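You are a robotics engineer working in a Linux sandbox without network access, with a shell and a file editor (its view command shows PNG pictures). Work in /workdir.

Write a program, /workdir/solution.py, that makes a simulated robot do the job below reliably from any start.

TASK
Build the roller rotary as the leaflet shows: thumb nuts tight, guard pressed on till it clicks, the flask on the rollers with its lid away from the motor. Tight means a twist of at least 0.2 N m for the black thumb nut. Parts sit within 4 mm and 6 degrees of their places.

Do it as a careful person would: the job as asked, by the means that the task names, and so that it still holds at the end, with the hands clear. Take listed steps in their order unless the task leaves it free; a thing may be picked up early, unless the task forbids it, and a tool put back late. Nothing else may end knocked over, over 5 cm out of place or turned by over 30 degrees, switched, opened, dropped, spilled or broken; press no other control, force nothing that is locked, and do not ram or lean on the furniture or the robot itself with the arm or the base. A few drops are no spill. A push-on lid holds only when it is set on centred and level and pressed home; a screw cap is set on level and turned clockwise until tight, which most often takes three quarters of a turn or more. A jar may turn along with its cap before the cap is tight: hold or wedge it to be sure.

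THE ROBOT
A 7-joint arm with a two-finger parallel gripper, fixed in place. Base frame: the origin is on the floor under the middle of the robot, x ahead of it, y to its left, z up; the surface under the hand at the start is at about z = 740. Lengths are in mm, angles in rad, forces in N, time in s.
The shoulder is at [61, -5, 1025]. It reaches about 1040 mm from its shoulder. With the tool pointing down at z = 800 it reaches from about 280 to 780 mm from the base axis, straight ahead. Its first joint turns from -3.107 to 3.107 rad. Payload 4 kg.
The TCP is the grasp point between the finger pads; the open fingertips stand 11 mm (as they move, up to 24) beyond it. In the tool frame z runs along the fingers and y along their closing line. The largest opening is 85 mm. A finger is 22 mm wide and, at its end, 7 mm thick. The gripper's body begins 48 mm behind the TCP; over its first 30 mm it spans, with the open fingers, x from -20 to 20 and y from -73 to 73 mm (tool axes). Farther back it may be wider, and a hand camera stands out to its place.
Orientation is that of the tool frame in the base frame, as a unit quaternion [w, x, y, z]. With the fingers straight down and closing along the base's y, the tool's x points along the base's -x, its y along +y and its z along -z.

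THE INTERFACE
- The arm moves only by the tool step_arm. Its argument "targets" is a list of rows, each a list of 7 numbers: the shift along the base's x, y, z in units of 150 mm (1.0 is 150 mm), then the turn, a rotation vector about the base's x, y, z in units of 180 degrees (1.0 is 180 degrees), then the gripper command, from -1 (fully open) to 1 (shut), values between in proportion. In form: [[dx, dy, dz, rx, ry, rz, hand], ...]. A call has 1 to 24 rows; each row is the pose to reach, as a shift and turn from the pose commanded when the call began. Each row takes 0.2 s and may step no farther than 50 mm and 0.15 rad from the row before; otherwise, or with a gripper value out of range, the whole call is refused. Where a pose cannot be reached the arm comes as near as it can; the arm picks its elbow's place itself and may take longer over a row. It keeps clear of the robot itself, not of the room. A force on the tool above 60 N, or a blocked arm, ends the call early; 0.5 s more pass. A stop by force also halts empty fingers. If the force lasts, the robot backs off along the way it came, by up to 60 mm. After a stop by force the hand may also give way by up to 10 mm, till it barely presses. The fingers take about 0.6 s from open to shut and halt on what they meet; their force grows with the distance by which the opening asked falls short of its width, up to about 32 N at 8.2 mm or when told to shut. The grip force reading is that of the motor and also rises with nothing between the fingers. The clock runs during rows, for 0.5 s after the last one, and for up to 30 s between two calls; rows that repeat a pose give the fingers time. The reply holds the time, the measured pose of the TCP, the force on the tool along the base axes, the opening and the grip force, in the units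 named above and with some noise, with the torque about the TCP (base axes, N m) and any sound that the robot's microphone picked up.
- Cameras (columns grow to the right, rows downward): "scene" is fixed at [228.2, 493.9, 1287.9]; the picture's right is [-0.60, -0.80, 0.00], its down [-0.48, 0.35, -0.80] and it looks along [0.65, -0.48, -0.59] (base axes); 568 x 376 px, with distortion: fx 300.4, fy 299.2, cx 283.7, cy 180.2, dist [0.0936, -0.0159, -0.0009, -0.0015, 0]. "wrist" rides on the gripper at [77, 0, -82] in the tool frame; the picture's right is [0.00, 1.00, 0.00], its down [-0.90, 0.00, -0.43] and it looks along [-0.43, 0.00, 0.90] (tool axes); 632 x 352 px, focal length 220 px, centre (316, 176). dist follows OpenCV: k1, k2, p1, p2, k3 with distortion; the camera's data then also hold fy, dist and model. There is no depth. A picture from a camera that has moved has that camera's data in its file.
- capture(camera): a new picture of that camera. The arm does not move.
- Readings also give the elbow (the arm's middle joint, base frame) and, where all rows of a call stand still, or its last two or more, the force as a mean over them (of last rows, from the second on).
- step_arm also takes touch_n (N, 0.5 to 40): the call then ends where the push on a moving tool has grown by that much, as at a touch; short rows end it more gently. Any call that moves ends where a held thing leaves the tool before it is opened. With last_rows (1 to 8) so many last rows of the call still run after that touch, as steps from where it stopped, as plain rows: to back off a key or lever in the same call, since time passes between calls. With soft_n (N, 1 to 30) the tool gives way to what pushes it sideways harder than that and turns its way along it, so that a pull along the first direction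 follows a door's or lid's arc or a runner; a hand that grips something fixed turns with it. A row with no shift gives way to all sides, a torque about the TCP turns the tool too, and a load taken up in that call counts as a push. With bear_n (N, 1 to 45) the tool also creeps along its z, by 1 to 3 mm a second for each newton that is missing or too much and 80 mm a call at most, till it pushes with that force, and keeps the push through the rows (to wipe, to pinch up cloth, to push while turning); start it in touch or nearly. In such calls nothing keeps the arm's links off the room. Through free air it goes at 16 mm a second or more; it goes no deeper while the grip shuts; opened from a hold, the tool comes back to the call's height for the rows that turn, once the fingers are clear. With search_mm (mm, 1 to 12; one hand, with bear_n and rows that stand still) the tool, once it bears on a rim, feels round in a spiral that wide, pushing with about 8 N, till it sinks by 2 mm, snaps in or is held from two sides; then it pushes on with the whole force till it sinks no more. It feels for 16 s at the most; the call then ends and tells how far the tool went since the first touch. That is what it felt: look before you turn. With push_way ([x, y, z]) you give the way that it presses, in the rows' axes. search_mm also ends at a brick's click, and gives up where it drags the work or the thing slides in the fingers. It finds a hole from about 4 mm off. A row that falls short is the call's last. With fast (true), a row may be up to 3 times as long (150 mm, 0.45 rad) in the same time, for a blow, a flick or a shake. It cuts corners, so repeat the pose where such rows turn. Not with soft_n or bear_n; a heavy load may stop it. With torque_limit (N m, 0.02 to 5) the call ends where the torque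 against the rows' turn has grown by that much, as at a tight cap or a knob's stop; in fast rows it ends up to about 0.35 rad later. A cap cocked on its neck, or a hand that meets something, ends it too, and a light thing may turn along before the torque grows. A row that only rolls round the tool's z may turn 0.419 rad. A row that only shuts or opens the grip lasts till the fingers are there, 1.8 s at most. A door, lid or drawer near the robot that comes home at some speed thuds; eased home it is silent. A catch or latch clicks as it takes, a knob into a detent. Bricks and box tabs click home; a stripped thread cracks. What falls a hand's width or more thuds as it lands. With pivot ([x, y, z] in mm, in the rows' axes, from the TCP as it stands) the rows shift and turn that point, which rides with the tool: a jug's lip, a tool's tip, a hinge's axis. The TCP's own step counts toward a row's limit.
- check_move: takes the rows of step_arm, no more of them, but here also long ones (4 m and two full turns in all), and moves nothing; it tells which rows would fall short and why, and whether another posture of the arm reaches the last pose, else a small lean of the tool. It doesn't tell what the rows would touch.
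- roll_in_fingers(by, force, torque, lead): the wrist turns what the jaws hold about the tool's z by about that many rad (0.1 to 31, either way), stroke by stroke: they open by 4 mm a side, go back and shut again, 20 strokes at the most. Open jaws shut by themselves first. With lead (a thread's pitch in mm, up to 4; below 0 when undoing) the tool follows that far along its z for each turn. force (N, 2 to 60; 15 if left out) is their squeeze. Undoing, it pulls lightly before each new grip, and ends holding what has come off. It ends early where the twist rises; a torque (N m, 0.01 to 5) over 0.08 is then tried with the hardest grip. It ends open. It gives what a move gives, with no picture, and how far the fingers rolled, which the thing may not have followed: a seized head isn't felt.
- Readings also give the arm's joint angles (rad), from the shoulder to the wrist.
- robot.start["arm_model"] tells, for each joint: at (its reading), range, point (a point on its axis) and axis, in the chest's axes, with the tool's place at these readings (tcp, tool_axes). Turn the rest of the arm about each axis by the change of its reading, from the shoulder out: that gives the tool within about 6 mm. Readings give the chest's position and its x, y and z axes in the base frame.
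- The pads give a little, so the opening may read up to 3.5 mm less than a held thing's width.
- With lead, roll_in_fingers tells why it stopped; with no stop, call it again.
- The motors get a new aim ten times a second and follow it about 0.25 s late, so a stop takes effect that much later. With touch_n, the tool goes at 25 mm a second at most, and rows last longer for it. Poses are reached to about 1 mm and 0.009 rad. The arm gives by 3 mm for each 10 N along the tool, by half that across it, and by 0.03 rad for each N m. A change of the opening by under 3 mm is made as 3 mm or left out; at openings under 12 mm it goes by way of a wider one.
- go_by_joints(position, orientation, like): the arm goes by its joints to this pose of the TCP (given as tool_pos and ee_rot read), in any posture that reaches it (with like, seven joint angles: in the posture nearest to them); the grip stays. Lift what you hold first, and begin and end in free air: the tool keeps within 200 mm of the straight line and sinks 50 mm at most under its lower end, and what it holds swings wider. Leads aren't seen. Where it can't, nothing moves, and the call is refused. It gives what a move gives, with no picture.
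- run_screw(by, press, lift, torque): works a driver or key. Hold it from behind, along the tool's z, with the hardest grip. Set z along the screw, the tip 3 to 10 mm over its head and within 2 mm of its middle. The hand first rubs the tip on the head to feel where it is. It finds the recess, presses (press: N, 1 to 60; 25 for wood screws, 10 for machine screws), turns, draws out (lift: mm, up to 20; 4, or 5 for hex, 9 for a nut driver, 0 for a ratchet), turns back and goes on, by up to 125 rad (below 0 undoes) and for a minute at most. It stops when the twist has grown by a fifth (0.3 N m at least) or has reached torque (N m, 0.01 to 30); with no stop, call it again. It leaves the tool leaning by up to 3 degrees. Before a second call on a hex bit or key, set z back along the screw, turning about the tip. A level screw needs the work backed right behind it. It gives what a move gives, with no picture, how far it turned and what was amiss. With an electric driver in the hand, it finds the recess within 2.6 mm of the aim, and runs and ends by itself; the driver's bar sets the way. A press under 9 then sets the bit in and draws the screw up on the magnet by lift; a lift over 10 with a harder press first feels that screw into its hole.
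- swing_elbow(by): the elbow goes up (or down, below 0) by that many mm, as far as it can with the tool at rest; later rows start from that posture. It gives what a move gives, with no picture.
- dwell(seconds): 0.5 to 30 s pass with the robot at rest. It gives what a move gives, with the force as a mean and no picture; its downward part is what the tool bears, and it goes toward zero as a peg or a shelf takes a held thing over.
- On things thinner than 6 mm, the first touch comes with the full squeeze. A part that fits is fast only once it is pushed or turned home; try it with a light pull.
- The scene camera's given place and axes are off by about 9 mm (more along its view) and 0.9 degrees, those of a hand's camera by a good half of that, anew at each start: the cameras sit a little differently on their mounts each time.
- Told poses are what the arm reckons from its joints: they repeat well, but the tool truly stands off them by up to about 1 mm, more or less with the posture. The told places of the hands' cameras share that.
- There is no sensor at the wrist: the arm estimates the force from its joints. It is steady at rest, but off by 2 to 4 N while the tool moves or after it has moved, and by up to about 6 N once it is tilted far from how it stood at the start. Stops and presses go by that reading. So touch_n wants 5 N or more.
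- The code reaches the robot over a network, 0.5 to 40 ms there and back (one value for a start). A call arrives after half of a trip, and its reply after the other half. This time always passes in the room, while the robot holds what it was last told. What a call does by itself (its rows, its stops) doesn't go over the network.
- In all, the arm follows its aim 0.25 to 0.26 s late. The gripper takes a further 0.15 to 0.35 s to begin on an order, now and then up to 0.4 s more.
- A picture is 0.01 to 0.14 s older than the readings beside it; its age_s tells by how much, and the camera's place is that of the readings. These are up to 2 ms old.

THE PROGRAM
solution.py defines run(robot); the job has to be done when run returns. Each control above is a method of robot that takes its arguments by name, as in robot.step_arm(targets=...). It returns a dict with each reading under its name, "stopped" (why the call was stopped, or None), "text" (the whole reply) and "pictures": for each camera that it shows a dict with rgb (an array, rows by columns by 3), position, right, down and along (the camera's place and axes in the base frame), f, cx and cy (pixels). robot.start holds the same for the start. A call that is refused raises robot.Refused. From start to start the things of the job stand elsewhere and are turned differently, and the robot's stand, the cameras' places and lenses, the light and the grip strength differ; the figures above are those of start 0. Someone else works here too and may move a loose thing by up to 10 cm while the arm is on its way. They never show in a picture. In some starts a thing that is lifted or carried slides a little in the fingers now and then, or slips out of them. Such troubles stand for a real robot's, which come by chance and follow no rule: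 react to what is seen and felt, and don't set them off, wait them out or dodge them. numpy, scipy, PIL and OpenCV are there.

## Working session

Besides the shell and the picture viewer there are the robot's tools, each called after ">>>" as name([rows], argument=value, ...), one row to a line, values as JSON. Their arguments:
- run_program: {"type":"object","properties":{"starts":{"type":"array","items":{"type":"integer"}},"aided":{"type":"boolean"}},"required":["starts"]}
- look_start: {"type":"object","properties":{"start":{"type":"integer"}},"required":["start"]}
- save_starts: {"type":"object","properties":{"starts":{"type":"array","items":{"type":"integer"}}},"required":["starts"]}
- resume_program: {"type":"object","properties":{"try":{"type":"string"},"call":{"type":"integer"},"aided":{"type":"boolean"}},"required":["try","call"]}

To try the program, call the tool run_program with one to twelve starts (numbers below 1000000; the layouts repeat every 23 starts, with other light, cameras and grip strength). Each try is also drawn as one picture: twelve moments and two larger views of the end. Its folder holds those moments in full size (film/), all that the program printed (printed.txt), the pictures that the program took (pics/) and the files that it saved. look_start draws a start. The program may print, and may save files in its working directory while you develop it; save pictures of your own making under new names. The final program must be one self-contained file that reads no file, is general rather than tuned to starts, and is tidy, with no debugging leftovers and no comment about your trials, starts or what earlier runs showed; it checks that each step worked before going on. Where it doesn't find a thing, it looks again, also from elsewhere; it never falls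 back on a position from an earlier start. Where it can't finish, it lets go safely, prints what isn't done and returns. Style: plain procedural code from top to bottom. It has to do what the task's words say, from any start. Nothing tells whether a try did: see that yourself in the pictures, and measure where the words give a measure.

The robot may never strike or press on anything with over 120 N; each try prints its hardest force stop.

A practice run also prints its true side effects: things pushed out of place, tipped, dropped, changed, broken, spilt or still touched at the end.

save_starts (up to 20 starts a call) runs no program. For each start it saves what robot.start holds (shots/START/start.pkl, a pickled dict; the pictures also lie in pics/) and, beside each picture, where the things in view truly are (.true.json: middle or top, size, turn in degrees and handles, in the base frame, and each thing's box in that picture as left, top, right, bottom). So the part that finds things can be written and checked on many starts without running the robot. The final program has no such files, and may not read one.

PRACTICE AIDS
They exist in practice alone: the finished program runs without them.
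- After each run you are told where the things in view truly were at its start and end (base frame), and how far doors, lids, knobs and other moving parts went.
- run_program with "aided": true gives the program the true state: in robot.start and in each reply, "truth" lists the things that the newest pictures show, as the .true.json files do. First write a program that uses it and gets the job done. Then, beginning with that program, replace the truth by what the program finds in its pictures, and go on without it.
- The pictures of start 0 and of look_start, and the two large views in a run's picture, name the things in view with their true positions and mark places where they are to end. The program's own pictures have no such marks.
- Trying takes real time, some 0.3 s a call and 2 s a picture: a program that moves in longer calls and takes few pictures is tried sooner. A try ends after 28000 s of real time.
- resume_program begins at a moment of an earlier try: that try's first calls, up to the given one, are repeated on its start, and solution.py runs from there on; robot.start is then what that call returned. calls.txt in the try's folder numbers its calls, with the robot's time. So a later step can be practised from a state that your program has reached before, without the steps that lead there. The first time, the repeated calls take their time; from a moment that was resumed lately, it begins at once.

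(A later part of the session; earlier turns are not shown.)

>>> run_program(starts=[180,183,186,189,192,195], aided=true)

```text
start 180: the program ran to its end; ended at 2372 s after 1070 calls; force stops 0; side effects: roll nut00 on the floor; picture: runs/035_start180/film.png
truly, at the start (base frame, mm): rotary base middle [574.0, -22.0, 780.0], turned -84.0 degrees; drive motor middle [715.0, -110.0, 761.0], turned 102.0 degrees; bearing block middle [715.0, -433.0, 765.0], turned 60.0 degrees; keeper bar middle [538.0, -301.0, 745.0], turned 133.0 degrees; bearing block middle [400.0, -32.0, 765.0], turned 24.0 degrees; keeper bar middle [712.0, -274.0, 745.0], turned -79.0 degrees; blue roller middle [541.0, 252.0, 765.0], turned -90.0 degrees; blue roller middle [603.0, 252.0, 765.0], turned -90.0 degrees; steel flask middle [768.0, 300.0, 767.0], turned -17.0 degrees; black thumb nut middle [417.0, 224.0, 750.0], turned 6.0 degrees; black thumb nut middle [457.0, -113.0, 750.0], turned -107.0 degrees; black thumb nut middle [628.0, -227.0, 750.0], turned -152.0 degrees; black thumb nut middle [726.0, 19.0, 750.0], turned 24.0 degrees; wheel guard middle [541.0, -462.0, 751.0], turned -134.0 degrees; roller rest middle [608.0, 250.0, 749.0], turned -90.0 degrees
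truly, at the end (base frame, mm): rotary base middle [574.0, -20.0, 780.0], turned -84.0 degrees; drive motor middle [564.0, 77.0, 773.0], turned -85.0 degrees; bearing block middle [585.0, -137.0, 777.0], turned -174.0 degrees; bearing block middle [569.0, 27.0, 777.0], turned 6.0 degrees; keeper bar middle [569.0, 27.0, 807.0], turned 6.0 degrees; blue roller middle [555.0, -47.0, 793.0], turned -84.0 degrees; steel flask middle [768.0, 300.0, 767.0], turned -17.0 degrees; black thumb nut middle [526.0, 23.0, 829.0], turned 117.0 degrees; wheel guard middle [541.0, -462.0, 751.0], turned -134.0 degrees; brown gift box lid flap middle [623.0, -620.0, 741.0], turned to 0.0 degrees (shut 90.0, open 0.0); brown gift box left lid wing middle [522.0, -709.0, 741.0], turned to 0.0 degrees (shut 90.0, open 0.0); brown gift box lid middle [623.0, -712.0, 741.0], turned to 0.0 degrees (shut 90.0, open 0.0); box leaflet middle [882.0, -570.0, 873.0], turned -90.0 degrees
truly, parts that move: brown gift box lid flap turns from 90 (shut) to 0 (open) degrees: 0 at the start, 0 to 0 on the way, 0 at the end; brown gift box left lid wing turns from 90 (shut) to 0 (open) degrees: 0 at the start, 0 to 0 on the way, 0 at the end; brown gift box lid turns from 90 (shut) to 0 (open) degrees: 0 at the start, 0 to 0 on the way, 0 at the end
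Trouble with a thumb nut tight: staged drop.
Trouble with a thumb nut tight: staged drop.
Trouble with a thumb nut tight: staged drop.
Trouble with a thumb nut tight: staged drop.
Trouble with a thumb nut tight: no loose nut was found.
Trouble with a thumb nut tight: no loose nut was found.
Trouble with a thumb nut tight: no loose nut was found.
Trouble with a thumb nut tight: no loose nut was found.
Trouble with a thumb nut tight: no loose nut was found.
Trouble with a thumb nut tight: no loose nut was found.
Trouble with a thumb nut tight: no loose nut was found.
Trouble with a thumb nut tight: no loose nut was found.
Trouble with a thumb nut tight: no loose nut was found.
Trouble with a thumb nut tight: no loose nut was found.
Trouble with a thumb nut tight: no loose nut was found.
Trouble with a thumb nut tight: no loose nut was found.
Trouble with a thumb nut tight: no loose nut was found.
FAILED a thumb nut tight was tried 14 times

start 183: the program ran to its end; ended at 1314 s after 715 calls; force stops 0; side effects: none; picture: runs/035_start183/film.png
truly, at the start (base frame, mm): rotary base middle [630.0, 137.0, 780.0], turned 92.0 degrees; drive motor middle [555.0, -64.0, 761.0], turned 135.0 degrees; bearing block middle [411.0, 153.0, 765.0], turned 101.0 degrees; keeper bar middle [335.0, -189.0, 745.0], turned -115.0 degrees; bearing block middle [601.0, -140.0, 765.0], turned 10.0 degrees; keeper bar middle [711.0, -264.0, 745.0], turned -14.0 degrees; blue roller middle [414.0, 354.0, 755.0], turned -73.0 degrees; blue roller middle [672.0, 437.0, 765.0], turned -102.0 degrees; steel flask middle [799.0, 419.0, 769.0], turned -4.0 degrees; black thumb nut middle [481.0, 162.0, 750.0], turned -178.0 degrees; black thumb nut middle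 [527.0, 118.0, 750.0], turned -151.0 degrees; black thumb nut middle [655.0, -72.0, 750.0], turned -51.0 degrees; black thumb nut middle [453.0, -117.0, 750.0], turned -49.0 degrees; wheel guard middle [581.0, -266.0, 751.0], turned 93.0 degrees
truly, at the end (base frame, mm): rotary base middle [630.0, 137.0, 780.0], turned 92.0 degrees; bearing block middle [626.0, 254.0, 777.0], turned 2.0 degrees; keeper bar middle [626.0, 254.0, 807.0], turned 2.0 degrees; bearing block middle [633.0, 90.0, 777.0], turned 2.0 degrees; keeper bar middle [632.0, 90.0, 807.0], turned 2.0 degrees; blue roller middle [608.0, 162.0, 793.0], turned 92.0 degrees; blue roller middle [650.0, 163.0, 793.0], turned 92.0 degrees; steel flask middle [799.0, 419.0, 769.0], turned -4.0 degrees; black thumb nut middle [669.0, 256.0, 829.0], turned -135.0 degrees; black thumb nut middle [589.0, 89.0, 829.0], turned -56.0 degrees; black thumb nut middle [583.0, 252.0, 829.0], turned -134.0 degrees; wheel guard middle [581.0, -266.0, 751.0], turned 93.0 degrees; roller rest middle [678.0, 435.0, 749.0], turned -102.0 degrees; rotary leaflet middle [852.0, 97.0, 873.0], turned -87.0 degrees
truly, parts that move: brown gift box left lid wing turns from 90 (shut) to 0 (open) degrees: 0 at the start, 0 to 0 on the way, 0 at the end; brown gift box lid flap turns from 90 (shut) to 0 (open) degrees: 0 at the start, 0 to 0 on the way, 0 at the end; brown gift box lid turns from 90 (shut) to 0 (open) degrees: 0 at the start, 0 to 0 on the way, 0 at the end; brown gift box left back ear turns from 90 (shut) to 0 (open) degrees: 0 at the start, 0 to 0 on the way, 0 at the end
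Trouble with a thumb nut tight: staged drop.
Trouble with a thumb nut tight: staged drop.
Trouble with a thumb nut tight: staged drop.
Trouble with a thumb nut tight: the nut is not where it was.
Trouble with a thumb nut tight: staged drop.
Trouble with a thumb nut tight: the nut does not go into its seat.
Trouble with a thumb nut tight: the nut does not go into its seat.
Trouble with a thumb nut tight: the nut does not go into its seat.

start 186: the program ran to its end; ended at 677 s after 383 calls; force stops 0; side effects: none; picture: runs/035_start186/film.png
truly, at the start (base frame, mm): rotary base middle [658.0, -40.0, 780.0], turned -90.0 degrees; drive motor middle [682.0, -228.0, 761.0], turned 168.0 degrees; bearing block middle [448.0, -58.0, 765.0], turned -158.0 degrees; keeper bar middle [729.0, -314.0, 745.0], turned 175.0 degrees; bearing block middle [587.0, -478.0, 765.0], turned 17.0 degrees; keeper bar middle [611.0, -411.0, 745.0], turned -179.0 degrees; blue roller middle [570.0, 277.0, 755.0], turned -73.0 degrees; blue roller middle [761.0, 275.0, 765.0], turned -86.0 degrees; steel flask middle [463.0, 50.0, 767.0], turned 82.0 degrees; black thumb nut middle [781.0, -5.0, 750.0], turned -143.0 degrees; black thumb nut middle [449.0, -139.0, 750.0], turned 66.0 degrees; black thumb nut middle [574.0, 135.0, 750.0], turned -23.0 degrees; black thumb nut middle [595.0, -299.0, 750.0], turned -74.0 degrees; wheel guard middle [478.0, -236.0, 751.0], turned 89.0 degrees
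truly, at the end (base frame, mm): rotary base middle [658.0, -40.0, 780.0], turned -90.0 degrees; drive motor middle [658.0, 57.0, 773.0], turned -90.0 degrees; bearing block middle [658.0, 7.0, 777.0], turned -180.0 degrees; keeper bar middle [657.0, 7.0, 807.0], turned -180.0 degrees; bearing block middle [658.0, -156.0, 777.0], turned 0.0 degrees; keeper bar middle [658.0, -157.0, 807.0], turned 180.0 degrees; blue roller middle [679.0, -65.0, 793.0], turned -90.0 degrees; blue roller middle [638.0, -65.0, 793.0], turned -90.0 degrees; steel flask middle [463.0, 50.0, 767.0], turned 82.0 degrees; black thumb nut middle [615.0, -157.0, 829.0], turned 100.0 degrees; black thumb nut middle [701.0, -157.0, 829.0], turned -73.0 degrees; black thumb nut middle [701.0, 7.0, 829.0], turned 27.0 degrees; black thumb nut middle [615.0, 7.0, 829.0], turned 29.0 degrees; wheel guard middle [478.0, -236.0, 751.0], turned 89.0 degrees; rotary leaflet middle [929.0, -77.0, 873.0], turned -90.0 degrees
truly, parts that move: brown gift box lid flap turns from 90 (shut) to 0 (open) degrees: 0 at the start, 0 to 0 on the way, 0 at the end; brown gift box left lid wing turns from 90 (shut) to 0 (open) degrees: 0 at the start, 0 to 0 on the way, 0 at the end
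Trouble with a thumb nut tight: staged drop.
Trouble with a thumb nut tight: staged drop.
Trouble with a thumb nut tight: the nut is not where it was.
Trouble with a thumb nut tight: staged drop.
Trouble with a thumb nut tight: no free way was found for the hand.

start 189: the program ran to its end; ended at 1131 s after 558 calls; force stops 0; side effects: none; picture: runs/035_start189/film.png
truly, at the start (base frame, mm): rotary base middle [608.0, 10.0, 780.0], turned -90.0 degrees; drive motor middle [375.0, -26.0, 761.0], turned -156.0 degrees; bearing block middle [717.0, -127.0, 765.0], turned 84.0 degrees; keeper bar middle [641.0, -266.0, 745.0], turned -153.0 degrees; bearing block middle [548.0, -237.0, 765.0], turned 93.0 degrees; keeper bar middle [672.0, -365.0, 745.0], turned 33.0 degrees; blue roller middle [603.0, 339.0, 765.0], turned -97.0 degrees; blue roller middle [665.0, 332.0, 765.0], turned -97.0 degrees; steel flask middle [408.0, 90.0, 767.0], turned -66.0 degrees; black thumb nut middle [498.0, 17.0, 750.0], turned -130.0 degrees; black thumb nut middle [709.0, -41.0, 750.0], turned -105.0 degrees; black thumb nut middle [395.0, -330.0, 750.0], turned 111.0 degrees; black thumb nut middle [554.0, -349.0, 750.0], turned 63.0 degrees; wheel guard middle [357.0, -176.0, 751.0], turned 128.0 degrees
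truly, at the end (base frame, mm): rotary base middle [608.0, 10.0, 780.0], turned -90.0 degrees; drive motor middle [609.0, 107.0, 773.0], turned -90.0 degrees; bearing block middle [609.0, 57.0, 777.0], turned 180.0 degrees; keeper bar middle [608.0, 57.0, 807.0], turned 180.0 degrees; bearing block middle [608.0, -106.0, 777.0], turned 180.0 degrees; keeper bar middle [607.0, -106.0, 807.0], turned 0.0 degrees; blue roller middle [630.0, -15.0, 793.0], turned -90.0 degrees; blue roller middle [588.0, -15.0, 793.0], turned -90.0 degrees; steel flask middle [409.0, 90.0, 767.0], turned -66.0 degrees; black thumb nut middle [651.0, -107.0, 829.0], turned -167.0 degrees; black thumb nut middle [565.0, -107.0, 829.0], turned -168.0 degrees; black thumb nut middle [565.0, 57.0, 829.0], turned 27.0 degrees; black thumb nut middle [651.0, 57.0, 829.0], turned -44.0 degrees; wheel guard middle [357.0, -176.0, 751.0], turned 128.0 degrees; rotary leaflet middle [872.0, -24.0, 873.0], turned -91.0 degrees
truly, parts that move: brown gift box lid flap turns from 90 (shut) to 0 (open) degrees: 0 at the start, 0 to 0 on the way, 0 at the end; brown gift box left lid wing turns from 90 (shut) to 0 (open) degrees: 0 at the start, 0 to 0 on the way, 0 at the end
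Trouble with a thumb nut tight: staged drop.
Trouble with a thumb nut tight: the nut is not where it was.
Trouble with a thumb nut tight: the arm was stopped on its way (stopped in row 24: the held thing left the tool; the commanded pose is now the measured one).
Trouble with a thumb nut tight: staged drop.
Trouble with a thumb nut tight: the arm was stopped on its way (stopped in row 9: the held thing left the tool; the commanded pose is now the measured one).
Trouble with a thumb nut tight: staged drop.
Trouble with a thumb nut tight: the nut is not where it was.
Trouble with a thumb nut tight: staged drop.
Trouble with a thumb nut tight: the grasp missed the nut.

start 192: the program ran to its end; ended at 624 s after 283 calls; force stops 0; side effects: none; picture: runs/035_start192/film.png
truly, at the start (base frame, mm): rotary base middle [695.0, 19.0, 780.0], turned -95.0 degrees; drive motor middle [546.0, 112.0, 761.0], turned -52.0 degrees; bearing block middle [495.0, -97.0, 765.0], turned 86.0 degrees; keeper bar middle [723.0, -429.0, 745.0], turned -155.0 degrees; bearing block middle [406.0, -164.0, 765.0], turned 73.0 degrees; keeper bar middle [549.0, -235.0, 745.0], turned -63.0 degrees; blue roller middle [588.0, 304.0, 765.0], turned -95.0 degrees; blue roller middle [649.0, 299.0, 765.0], turned -95.0 degrees; steel flask middle [721.0, 287.0, 780.0], turned -95.0 degrees; black thumb nut middle [479.0, 40.0, 750.0], turned 28.0 degrees; black thumb nut middle [725.0, -211.0, 750.0], turned 122.0 degrees; black thumb nut middle [506.0, 222.0, 750.0], turned 98.0 degrees; black thumb nut middle [636.0, -185.0, 750.0], turned 179.0 degrees; wheel guard middle [554.0, -403.0, 751.0], turned 154.0 degrees
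truly, at the end (base frame, mm): rotary base middle [695.0, 19.0, 780.0], turned -95.0 degrees; drive motor middle [704.0, 116.0, 773.0], turned -95.0 degrees; bearing block middle [700.0, 65.0, 777.0], turned 175.0 degrees; keeper bar middle [723.0, -429.0, 745.0], turned -155.0 degrees; bearing block middle [686.0, -97.0, 777.0], turned 175.0 degrees; keeper bar middle [700.0, 79.0, 811.0], turned -6.0 degrees; blue roller middle [715.0, -9.0, 793.0], turned -95.0 degrees; blue roller middle [673.0, -4.0, 793.0], turned -95.0 degrees; steel flask middle [722.0, 287.0, 780.0], turned -95.0 degrees; black thumb nut middle [479.0, 40.0, 750.0], turned 28.0 degrees; black thumb nut middle [725.0, -211.0, 750.0], turned 122.0 degrees; black thumb nut middle [506.0, 222.0, 750.0], turned 98.0 degrees; black thumb nut middle [636.0, -185.0, 750.0], turned 179.0 degrees; wheel guard middle [554.0, -403.0, 751.0], turned 154.0 degrees; rotary leaflet middle [911.0, 86.0, 873.0], turned -92.0 degrees; roller rest middle [655.0, 297.0, 749.0], turned -95.0 degrees
truly, parts that move: brown gift box left lid wing turns from 90 (shut) to 0 (open) degrees: 0 at the start, 0 to 0 on the way, 0 at the end; brown gift box lid flap turns from 90 (shut) to 0 (open) degrees: 0 at the start, 0 to 0 on the way, 0 at the end
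Trouble with a bearing block on its studs: the arm was stopped on its way (stopped in row 8: the held thing left the tool; the commanded pose is now the measured one).
Trouble with a bearing block on its studs: the block is not where it was.
Trouble with a keeper bar on its studs: the arm was stopped over the seat (stopped in row 1: the held thing left the tool; the commanded pose is now the measured one).
Trouble with a keeper bar on its studs: no grasp was found for the bar where it lay.
Trouble with a keeper bar on its studs: the fingers can't get at the bar.
Trouble with a keeper bar on its studs: the fingers can't get at the bar.
Trouble with a keeper bar on its studs: the fingers can't get at the bar.
Trouble with a keeper bar on its studs: the fingers can't get at the bar.
Trouble with a keeper bar on its studs: the fingers can't get at the bar.
Trouble with a keeper bar on its studs: the fingers can't get at the bar.
Trouble with a keeper bar on its studs: the fingers can't get at the bar.
Trouble with a keeper bar on its studs: the fingers can't get at the bar.
Trouble with a keeper bar on its studs: the fingers can't get at the bar.
Trouble with a keeper bar on its studs: the fingers can't get at the bar.
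Trouble with a keeper bar on its studs: the fingers can't get at the bar.
Trouble with a keeper bar on its studs: the fingers can't get at the bar.
FAILED a keeper bar on its studs was tried 14 times

start 195: the program ran to its end; ended at 4025 s after 1744 calls; force stops 0; side effects: none; picture: runs/035_start195/film.png
truly, at the start (base frame, mm): rotary base middle [615.0, -55.0, 780.0], turned -85.0 degrees; drive motor middle [451.0, -262.0, 761.0], turned -47.0 degrees; bearing block middle [701.0, -260.0, 765.0], turned 33.0 degrees; keeper bar middle [406.0, -376.0, 745.0], turned -9.0 degrees; bearing block middle [421.0, -171.0, 765.0], turned -168.0 degrees; keeper bar middle [571.0, -264.0, 745.0], turned 25.0 degrees; blue roller middle [532.0, 246.0, 765.0], turned -87.0 degrees; blue roller middle [594.0, 249.0, 765.0], turned -87.0 degrees; steel flask middle [746.0, 301.0, 767.0], turned -98.0 degrees; black thumb nut middle [727.0, -15.0, 750.0], turned 50.0 degrees; black thumb nut middle [374.0, 60.0, 750.0], turned 167.0 degrees; black thumb nut middle [400.0, 191.0, 750.0], turned -120.0 degrees; black thumb nut middle [521.0, -381.0, 750.0], turned -98.0 degrees; wheel guard middle [417.0, -38.0, 751.0], turned 101.0 degrees; rotary leaflet middle [867.0, -16.0, 873.0], turned -90.0 degrees
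truly, at the end (base frame, mm): rotary base middle [615.0, -56.0, 780.0], turned -85.0 degrees; drive motor middle [606.0, 42.0, 773.0], turned -85.0 degrees; bearing block middle [626.0, -172.0, 777.0], turned 5.0 degrees; keeper bar middle [625.0, -172.0, 807.0], turned 5.0 degrees; bearing block middle [611.0, -9.0, 777.0], turned -175.0 degrees; keeper bar middle [610.0, -8.0, 807.0], turned 5.0 degrees; blue roller middle [639.0, -79.0, 793.0], turned -85.0 degrees; blue roller middle [596.0, -84.0, 793.0], turned -85.0 degrees; steel flask middle [746.0, 301.0, 767.0], turned -98.0 degrees; black thumb nut middle [771.0, -56.0, 750.0], turned 22.0 degrees; black thumb nut middle [654.0, -5.0, 829.0], turned 22.0 degrees; black thumb nut middle [583.0, -176.0, 829.0], turned 111.0 degrees; black thumb nut middle [568.0, -13.0, 829.0], turned 176.0 degrees; wheel guard middle [417.0, -38.0, 751.0], turned 101.0 degrees
truly, parts that move: brown gift box lid flap turns from 90 (shut) to 0 (open) degrees: 0 at the start, 0 to 0 on the way, 0 at the end; brown gift box left lid wing turns from 90 (shut) to 0 (open) degrees: 0 at the start, 0 to 0 on the way, 0 at the end
Trouble with a roller in its notches: the arm was stopped on its way (stopped in row 8: the held thing left the tool; the commanded pose is now the measured one).
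Trouble with a roller in its notches: no grasp was found for the roller where it lay.
Trouble with a roller in its notches: no grasp was found for the roller where it lay.
Trouble with a thumb nut tight: staged drop.
Trouble with a thumb nut tight: the grasp missed the nut.
Trouble with a thumb nut tight: staged drop.
Trouble with a thumb nut tight: the arm was stopped on its way (stopped in row 16: the held thing left the tool; the commanded pose is now the measured one).
Trouble with a thumb nut tight: staged drop.
Trouble with a thumb nut tight: the nut is not where it was.
Trouble with a thumb nut tight: no loose nut was found.
Trouble with a thumb nut tight: no loose nut was found.
Trouble with a thumb nut tight: no loose nut was found.
Trouble with a thumb nut tight: no loose nut was found.
Trouble with a thumb nut tight: no loose nut was found.
Trouble with a thumb nut tight: no loose nut was found.
Trouble with a thumb nut tight: no loose nut was found.
Trouble with a thumb nut tight: no loose nut was found.
Trouble with a thumb nut tight: no loose nut was found.
Trouble with a thumb nut tight: the nut is not where it was.
Trouble with a thumb nut tight: no loose nut was found.
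Trouble with a thumb nut tight: no loose nut was found.
Trouble with a thumb nut tight: no loose nut was found.
Trouble with a thumb nut tight: the nut is not where it was.
Trouble with a thumb nut tight: no loose nut was found.
Trouble with a thumb nut tight: no loose nut was found.
Trouble with a thumb nut tight: no loose nut was found.
Trouble with a thumb nut tight: no loose nut was found.
Trouble with a thumb nut tight: no loose nut was found.
Trouble with a thumb nut tight: the nut is not where it was.
FAILED a thumb nut tight was tried 14 times
```

```bash
cd /workdir && wc -l src/*.py && ls runs | tail -20 && cat build.py
```

```text
  174 src/a_geom.py
  125 src/b_parts.py
  176 src/c_vision.py
  123 src/d_arm.py
  267 src/e_find.py
  226 src/f_plan.py
  137 src/g_look.py
  221 src/h_handle.py
  192 src/i_job.py
 1641 total
030_start220
030_start221
030_start222
030_start223
031_start217
031_start221
031_start222
031_start223
032_start221
033_start222
034_start217
034_start221
034_start222
034_start223
035_start180
035_start183
035_start186
035_start189
035_start192
035_start195
"""build.py dev|final: joins src/*.py into solution.py"""
import glob,re,sys
parts=[open(f).read().strip('\n') for f in sorted(glob.glob('/workdir/src/*.py'))]
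if sys.argv[1]=='dev':
    parts.insert(1,open('/workdir/dev/tracing.py').read())
    parts+=[open(f).read() for f in sys.argv[2:]]
text='\n\n\n'.join(parts)+'\n'
if sys.argv[1]=='dev': text+='\n_run=run\ndef run(robot): _run(_Spy(robot))\n'
if sys.argv[1]=='final':
    text=re.sub(r'(?m)^ *trace(_view)?\(.*\n','',text)
compile(text,'solution.py','exec')
open('/workdir/solution.py','w').write(text)
print(len(text.split('\n')),'lines')
```

```bash
cd /workdir && cat src/h_handle.py
```

```text
# ---------------------------------------------------------------- taking and putting

FIRST_TWIST = 2.4  # rad that a nut is turned before the fingers first open


def follow(part, view, shift):
    """Bring a part's pose up to date from one close picture, unless it is hidden there. Gives the change."""
    if not best_views([view], SHAPES[part.kind], part.at, 1, part):
        return pose()
    reaches = (8, 5, 3, 2, 2) if shift > 1 else (5, 3, 2)
    at, likeness = refine(part.kind, part.at, [view], play(part.kind, shift), reaches, part, by_colour=False)
    trace("follow", part.kind, (at - part.at)[:3, 3], turn_between(part.at, at) / DEG, likeness)
    if likeness < 0.38:
        raise Trouble(f"the {part.kind} is not where it was")
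    change, part.at = at @ inverse(part.at), at
    return change


def pick(part, take):
    """Take a part and lift it clear. It is looked at from above and once more from between the fingers."""
    if abs(opening() - take.opening) > 3:
        set_opening(take.opening)
    above = take.tool @ pose(-75 * Z)
    view = look_from(shifted(above, Z * max(0, CARRY_HEIGHT - lowest(hand_shape(opening()), above))))
    point = apply(take.tool, Z * fingertip(take.width))
    change = follow(part, view, 2)
    tool = drawn_in(pose(apply(change, point), Z * heading(change)) @ pose(-point) @ take.tool, 1.5)
    ready = drawn_in(tool @ pose(-45 * Z))
    if not (slide(ready) and slide(tool, 15, touch_n=10)) and distance(now.tool, tool) > 2.5:
        raise Trouble(f"the hand met something on its way to the {part.kind}")
    follow(part, look(), 1)
    set_opening(0)
    if not take.width - 4.5 < now.reply["gripper_width"] < take.width + 3:
        set_opening(take.opening)
        raise Trouble(f"the grasp missed the {part.kind}")
    now.held, now.hold = part, between_pads(inverse(now.tool) @ part.at, part.kind, take.grasp)
    now.width = now.reply["gripper_width"]
    lift()


def lift():
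    """Raise the held part straight up till it is clear of the loose parts, and of the rotary where it is over that."""
    part, body, at = now.held, SHAPES[now.held.kind], now.tool @ now.hold
    built = np.vstack([apply(t.at, SHAPES[t.kind].cloud) for t in now.things if t.done])
    under = built[np.linalg.norm(built[:, :2] - at[:2, 3], axis=1) < body.radius]
    rise = max(CARRY_HEIGHT, under[:, 2].max(initial=0) + 8) - min(lowest(body, at), lowest(hand_shape(opening()), now.tool))
    if not send([drawn_in(shifted(now.aim, Z * h)) for h in (4, 12, *np.linspace(25, max(rise, 30), 4))]):
        raise Trouble(f"the {part.kind} did not come up ({now.reply['stopped']})")


def between_pads(hold, kind, grasp):
    """A part's pose in the hand once the pads have centred and squared it: the planned one, shifted and pitched."""
    planned, point = inverse(grasps(kind).tools[grasp]), grasps(kind).points[grasp]
    hold = nearest_alike(kind, hold, planned)
    square = pose(turn=Y * turn_between(planned, hold)[1]) @ planned
    return shifted(square, (apply(hold, point) - apply(square, point)) * (1, 0, 1))


def nearest_alike(kind, at, other):
    """Of the poses that look the same as this one, the one that is turned least from another."""
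    best = max((at @ turn for turn in ALIKE[kind]), key=lambda p: np.trace(p[:3, :3].T @ other[:3, :3]))
    if kind in AXES:
        return best @ pose(turn=AXES[kind] * (turn_between(best, other) @ best[:3, :3] @ AXES[kind]))
    return best


def still_held():
    return now.held is not None and now.reply["gripper_width"] > now.width / 2


def check_hold(view):
    """Measure how the held part sits in the fingers; it may have slid or swung in them."""
    part, body = now.held, SHAPES[now.held.kind]
    if not still_held():
        raise Trouble(f"the {part.kind} slipped out of the fingers")
    to_camera, pinch = inverse(now.mount @ now.lens), pose(Z * (fingertip(opening()) - 8))
    dim = part.kind == "nut"  # black between black fingers: its tilt and depth hardly show
    smooth = part.kind == "flask"  # only its ends show that it has slid lengthwise
    spread = [2, 0.5, 0.5, 0.004, 0.004, 0.004] if dim else [3, 0.7, 3, 0.006, 0.06, 0.006]

    def measure(shift, depth, pitch):
        def hold(x):
            return pinch @ pose(x[:3] + (shift, 0, depth), x[3:] + Y * pitch * DEG) @ inverse(pinch) @ now.hold

        x, met = fit(lambda x: [(view, body, to_camera @ hold(x), ())], spread, (8, 5, 3, 2, 2))
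        return met, hold(x)

    met, hold = measure(0, 0, 0)
    if smooth or met < (0.55 if dim else 0.75):
        starts = itertools.product((0, -6, 6) + (-12, 12) * smooth, (0, 3, 6), (0,) if dim else (0, -8, 8, -18, 18))
        best = max((measure(*start) for start in starts), key=lambda m: m[0])
        met, hold = best if best[0] > met + 0.06 else (met, hold)
    if met < 0.5:
        raise Trouble(f"the {part.kind} does not sit in the fingers as it should")
    trace("held", met, (hold - now.hold)[:3, 3], turn_between(now.hold, hold) / DEG)
    now.hold, part.at = hold, view.told @ inverse(now.mount) @ hold


def tool_for(at, near):
    """The tool's pose that puts the held part there, turned as little as may be from a given one."""
    return nearest_alike(now.held.kind, at, near @ now.hold) @ inverse(now.hold)


def let_go(width):
    """Open the fingers and draw them back."""
    if now.held:
        now.held.at, now.held = now.tool @ now.hold, None
    set_opening(width)
    send([drawn_in(now.aim @ pose(-Z * back)) for back in (4, 10, 20, 40, 60)])


def lay_down(part, put):
    """Put the held part down on the table."""
    travel(drawn_in(shifted(put.tool, Z * (CARRY_HEIGHT - TABLE))))
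    check_hold(look())
    tool = tool_for(put.tool @ inverse(grasps(part.kind).tools[put.grasp]), put.tool)
    tool = shifted(tool, Z * (TABLE - lowest(SHAPES[part.kind], tool @ now.hold)))
    if not slide(shifted(tool, 45 * Z)):
        raise Trouble(f"the {part.kind} was not laid down ({now.reply['stopped']})")
    slide(shifted(tool, -2 * Z), 10, touch_n=6)
    if now.tool[2, 3] > tool[2, 3] + 5 or not still_held():
        raise Trouble(f"the {part.kind} was not laid down ({now.reply['stopped']})")
    let_go(put.opening)


def insert(part, seat, put):
    """Lower the held part into its seat. Where it catches on something, look again and try a little to one side."""
    travel(drawn_in(shifted(put.tool, Z * (seat.rise + 8))))
    for aside in ((0, 0), (0.8, 0), (-1.5, 0), (2.2, 0), (0, 1.5), (0, -1.5)):
        view = look()
        check_hold(view)
        check_base(view)
        tool = tool_for(seat_pose(seat, seat.drop), put.tool) @ pose((*aside, 0))
        if not in_reach(shifted(tool, Z * seat.rise), -1):
            raise Trouble(f"the {part.kind} can't be brought to its seat as it is held")
        if not slide(shifted(tool, Z * seat.rise), 6):
            raise Trouble(f"the arm was stopped over the seat ({now.reply['stopped']})")
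        slide(shifted(tool, -Z * seat.push), 10, touch_n=12)
        short = now.tool[2, 3] - tool[2, 3]
        trace("insert", part.kind, aside, "short", short, (now.tool - tool)[:2, 3], truly(part.kind, seat.place))
        if not still_held():
            raise Trouble(f"the {part.kind} slipped out of the fingers")
        if short < seat.slack and (part.kind != "nut" or short > -seat.slack and catch_thread()):
            return
        slide(drawn_in(shifted(tool, Z * (seat.rise + 8))))
    raise Trouble(f"the {part.kind} does not go into its seat")


def catch_thread():
    """Press the held nut on the stud's tip and turn it on. Tells whether it then withstands a light pull."""
    pressed = shifted(now.tool @ now.hold, -3 * Z)
    turning = [pressed @ pose(turn=-Z * angle) @ inverse(now.hold) for angle in np.linspace(0, FIRST_TWIST, 7)]
    send(turning)
    level = now.tool[2, 3]
    slide(shifted(now.aim, Z * (level + 2.5 - now.aim[2, 3])))
    trace("pull", now.tool[2, 3] - level, readings())
    if now.tool[2, 3] < level + 1.5 and still_held():
        slide(shifted(now.aim, -2.5 * Z))
        return True
    send([shifted(tool, 6 * Z) for tool in turning[::-1]])
    return False


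def drag(part):
    """Press the shut fingers lightly on a part and drag it toward free room."""
    tool, way = drag_way(part)
    set_opening(0)
    travel(shifted(tool, 25 * Z))
    if not slide(shifted(tool, -6 * Z), 4, touch_n=6):
        slide(shifted(now.aim, -3.5 * Z))
        trace("drag", (now.tool - tool)[:3, 3], way, readings())
        slide(shifted(now.aim, way), 5)
        part.at = shifted(part.at, way)


def bring(part, seat):
    """Bring a part into its seat, by way of the table where the grasp has to change. The fingers stay shut on it."""
    for _ in range(6):
        plan = route(part, seat)
        if plan is None:
            if seat.no_grasp:  # a second look has shown no grasp either
                drag(part)
            seat.no_grasp = True
            raise Trouble(f"no grasp was found for the {part.kind} where it lay")
        take, put, stage = plan
        trace("route", part.kind, part.at[:3, 3], "stage" if stage else "direct", [np.r_[spin_and_lean(t.tool)][:3] / DEG for t in (take, put)], take.opening, put.opening)
        pick(part, take)
        if not stage:
            insert(part, seat, put)
            return put
        lay_down(part, put)
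    raise Trouble(f"the {part.kind} could not be brought into a good grasp")


def free_hand():
    """Get the hand empty and clear of everything, after a trouble."""
    if still_held():
        lift()
        put_aside(now.held)
    else:
        if now.held:
            at = now.tool @ now.hold
            now.held.at, now.held = shifted(at, Z * (TABLE - lowest(SHAPES[now.held.kind], at))), None
        send([drawn_in(now.aim @ pose(-Z * back)) for back in (8, 20, 40, 70)])
    set_opening(85)


def put_aside(part):
    """Lay the held part on a free patch of the table in whichever way it is nearest to lying, going down by touch."""
    spots, at = free_spots(obstacles(part), SHAPES[part.kind].radius), now.tool @ now.hold
    ups = [turn[:3, :3] @ up for up, _ in LYING[part.kind] for turn in ALIKE[part.kind]]
    up = at[:3, :3] @ max(ups, key=lambda u: at[2, :3] @ u)
    spin, lean = spin_and_lean(pose(turn=unit(np.cross(up, Z)) * np.arccos(min(1, up[2]))) @ now.tool)
    lean = unit(lean) * min(np.linalg.norm(lean), 50 * DEG)
    tools = np.array([pose((*spot, TABLE + 60)) @ turn @ upright((0, 0, 0), spin, lean * share)
                      for spot in spots for share in (1, 0.5) for turn in turns_about(Z, 12)])
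    tool = tools[(strain(tools, 56) + np.repeat([0, 3, 1, 4], 12)).argmin()]
    tool = shifted(tool, Z * (TABLE - lowest(SHAPES[part.kind], tool @ now.hold)))
    travel(shifted(tool, Z * (CARRY_HEIGHT - TABLE)))
    slide(shifted(tool, -10 * Z), 10, touch_n=6)
    let_go(min(85, now.width + 20))
```

```bash
cd /workdir && cat src/i_job.py
```

```text
# ---------------------------------------------------------------- the job

NUT_TORQUES = 0.4, 0.3  # N m, well over what counts as tight; the second is for fingers that slip at the first
NUT_PITCH = 1.25  # mm a turn
MOST_PRESS = 54  # N on the guard
TRIES = 14  # for one step


def step(what, kind, place, rise, most_lean=16, drop=0.0, push=2.0, slack=4.0, finish=None):
    """One step of the leaflet: where on the base a part belongs, how it is brought there, and what is then done to it.

    It comes straight down over rise, with the tool leaning by most_lean at most, to drop over its place. The hand aims
    deeper than that by push; if it stops higher by more than slack, the part has caught on something.
    """
    return SimpleNamespace(what=what, kind=kind, place=place, rise=rise, most_lean=most_lean, drop=drop, push=push,
                           slack=slack, finish=finish, part=None, no_grasp=False)


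def steps():
    """The leaflet's steps in their order."""
    across = Z * 90 * DEG
    return [
        step("the motor in its pocket", "motor", pose((POCKET_X, 0, PLATE_TOP + 21)), 16),
        *(step("a bearing block on its studs", "block", pose((x, 0, PLATE_TOP), across), 74) for x in STUD_XS),
        *(step("a roller in its notches", "roller", pose((24.7, side * ROLLER_Y, ROLLER_Z)), 22) for side in BOTH),
        *(step("a keeper bar on its studs", "bar", pose((x, 0, 67), across), 21, drop=3, push=0) for x in STUD_XS),
        *(step("a thumb nut tight", "nut", pose((x, side * STUD_Y, 72)), 8, 4.5, drop=8, push=6, slack=3.5, finish=tighten)
          for x in STUD_XS for side in BOTH),
        step("the guard clicked on", "guard", pose((CLIP_X, 0, PLATE_TOP)), 76, 10, drop=3, slack=2, finish=press_home),
        step("the flask on the rollers", "flask", pose((34.8, 0, ROLLER_Z + 32.7)), 20, 45),
    ]


def is_seated(part, seat, views, leeway=1.0):
    """Whether the pictures show a part in its seat; those from afar need more leeway."""
    goal, middle = now.base.at @ seat.place, SHAPES[part.kind].corners.mean(0)
    at, likeness = refine(part.kind, goal, views, [2, 2, 2, 0.03, 0.03, 0.03], (6, 4, 3, 2, 2), part)
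    off, turned = np.linalg.norm(apply(at, middle) - apply(goal, middle)), np.linalg.norm(turn_between(goal, at))
    trace("seated", part.kind, apply(inverse(goal) @ at, middle) - middle, turned / DEG, likeness, truly(part.kind, seat.place))
    return likeness > 0.42 / leeway ** 2 and off < 3.8 * leeway and turned < 4.5 * DEG * leeway


def mark_done(part, seat):
    part.at, part.done = now.base.at @ seat.place, True


def check_seated(part, seat):
    view = look()
    check_base(view)
    if not is_seated(part, seat, [view]):
        part.done = False
        raise Trouble(f"the {part.kind} is not seen in its seat")
    mark_done(part, seat)


def set_in(part, seat):
    """Put a part in its seat; a nut, on the first turn of its thread."""
    put = bring(part, seat)
    if part.kind == "nut":
        mark_done(part, seat)
        now.held, seat.turned = None, FIRST_TWIST
    else:
        let_go(put.opening)
        check_seated(part, seat)


def tighten(part, seat):
    """Run a nut down its stud till it has twice withstood the torque, centring the fingers on it anew for each round."""
    hold, withstood = inverse(pose(Z * (10 + fingertip(26))) @ DOWN), 0

    def height():
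        return seat.drop - seat.turned * NUT_PITCH / (2 * np.pi)

    set_opening(38)
    for _ in range(9):
        tool = nearest_alike("nut", seat_pose(seat, max(height(), 0)), now.tool @ hold) @ inverse(hold)
        if distance(now.tool, tool) > 20:
            travel(drawn_in(shifted(tool, 35 * Z)))
        trace("centre", (tool - now.tool)[:3, 3])
        slide(tool, 8)
        note(now.robot.roll_in_fingers(by=31, force=20, torque=NUT_TORQUES[height() < -3], lead=NUT_PITCH))
        seat.turned += now.reply["fingers rolled"]
        trace("roll", seat.turned, now.reply["strokes"], readings())
        stop = now.reply["stopped"] or ""
        if "nothing" in stop:
            part.done = False
            raise Trouble("the nut came off its stud")
        withstood += "torque asked for" in stop
        if withstood == 2:
            break
    else:
        raise Trouble("the nut did not come tight")
    let_go(46)
    view = look()
    check_base(view)
    if not is_seated(part, seat, [view]) and height() > 2:
        raise Trouble("the nut stuck before it was down")


def press_home(part, seat):
    """Press on the guard's roof with the shut fingers, a little harder each time, till it clicks."""
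    if "snap" not in now.heard:
        set_opening(0)
        roof = now.base.at @ seat.place @ pose(Z * (66 + fingertip(0)))
        tools = [roof @ turn @ DOWN for turn in turns_about(Z, 4)]
        tool = min(tools, key=lambda t: np.linalg.norm(turn_between(now.tool, t)))
        travel(shifted(tool, 25 * Z))
        slide(shifted(tool, -5 * Z), 3, touch_n=6)
        while "snap" not in now.heard and np.linalg.norm(now.reply["force"]) < MOST_PRESS:
            give_way = np.multiply(now.reply["force"], (0.08, 0.08, 0))
            if now.aim[2, 3] < tool[2, 3] - 60 or not slide(shifted(now.aim, give_way - 2 * Z)):
                break
            trace("press", now.tool[2, 3] - tool[2, 3], readings())
        slide(shifted(tool, 50 * Z))
        set_opening(85)
        check_seated(part, seat)
    if "snap" not in now.heard:
        raise Trouble("the guard did not click")


def recover(part, seat):
    """After a trouble: free the hand and find out where the part now is."""
    free_hand()
    place = part.at[:3, 3]
    views = views_round(place)
    if not part.done and part.kind == "nut":
        forget(part)  # it may have turned over, and then looks much the same
    elif not part.done and distance(part.at, now.base.at @ seat.place) < 80:
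        if follow_base(views, 24, 6) and is_seated(part, seat, views):
            mark_done(part, seat)
    take_stock(views, window_round(place))


def do_step(seat):
    now.heard = ""
    for attempt in range(TRIES):
        try:
            if attempt and seat.part:
                recover(seat.part, seat)
            if not (seat.part and seat.part.done):
                seat.part = loose_part(seat.kind)
                set_in(seat.part, seat)
            if seat.finish:
                seat.finish(seat.part, seat)
            return
        except (Trouble, now.robot.Refused) as trouble:
            trace("TROUBLE", trouble)
            print(f"Trouble with {seat.what}: {trouble}.")
    raise Trouble(f"{seat.what} was tried {TRIES} times")


def inspect(seats):
    """Look the rotary over, from more places if need be. Gives the steps whose parts are not seen in their seats."""
    set_opening(85)
    for along in (0, 80, -80):
        if seats:
            views = views_round(apply(now.base.at, X * along))
            follow_base(views, 110, 30)
            seats = [seat for seat in seats if not is_seated(seat.part, seat, views, 1.35)]
    return seats


def give_up():
    """Let go safely: on a free patch of the table or, where the arm can't get there, on what lies below."""
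    try:
        free_hand()
    except (Trouble, now.robot.Refused):
        slide(shifted(now.aim, Z * (TABLE - now.aim[2, 3])), 10, touch_n=6)
        let_go(85)


def begin(robot):
    now.robot, now.grip, now.held, now.heard = robot, -1.0, None, ""
    now.lens, now.calibrated, now.mounts, now.things = pose(), False, [], []
    now.scan_shifts = itertools.cycle(SCAN_SHIFTS)
    note(robot.start)


def run(robot):
    begin(robot)
    seats = steps()
    left = list(seats)
    try:
        survey()
        while left:
            do_step(left[0])
            left.pop(0)
        left = inspect(seats)
    except (Trouble, robot.Refused) as trouble:
        print(f"Stopped: {trouble}.")
        give_up()
    print(f"Not done: {'; '.join(seat.what for seat in left)}." if left else "The rotary is built.")
```

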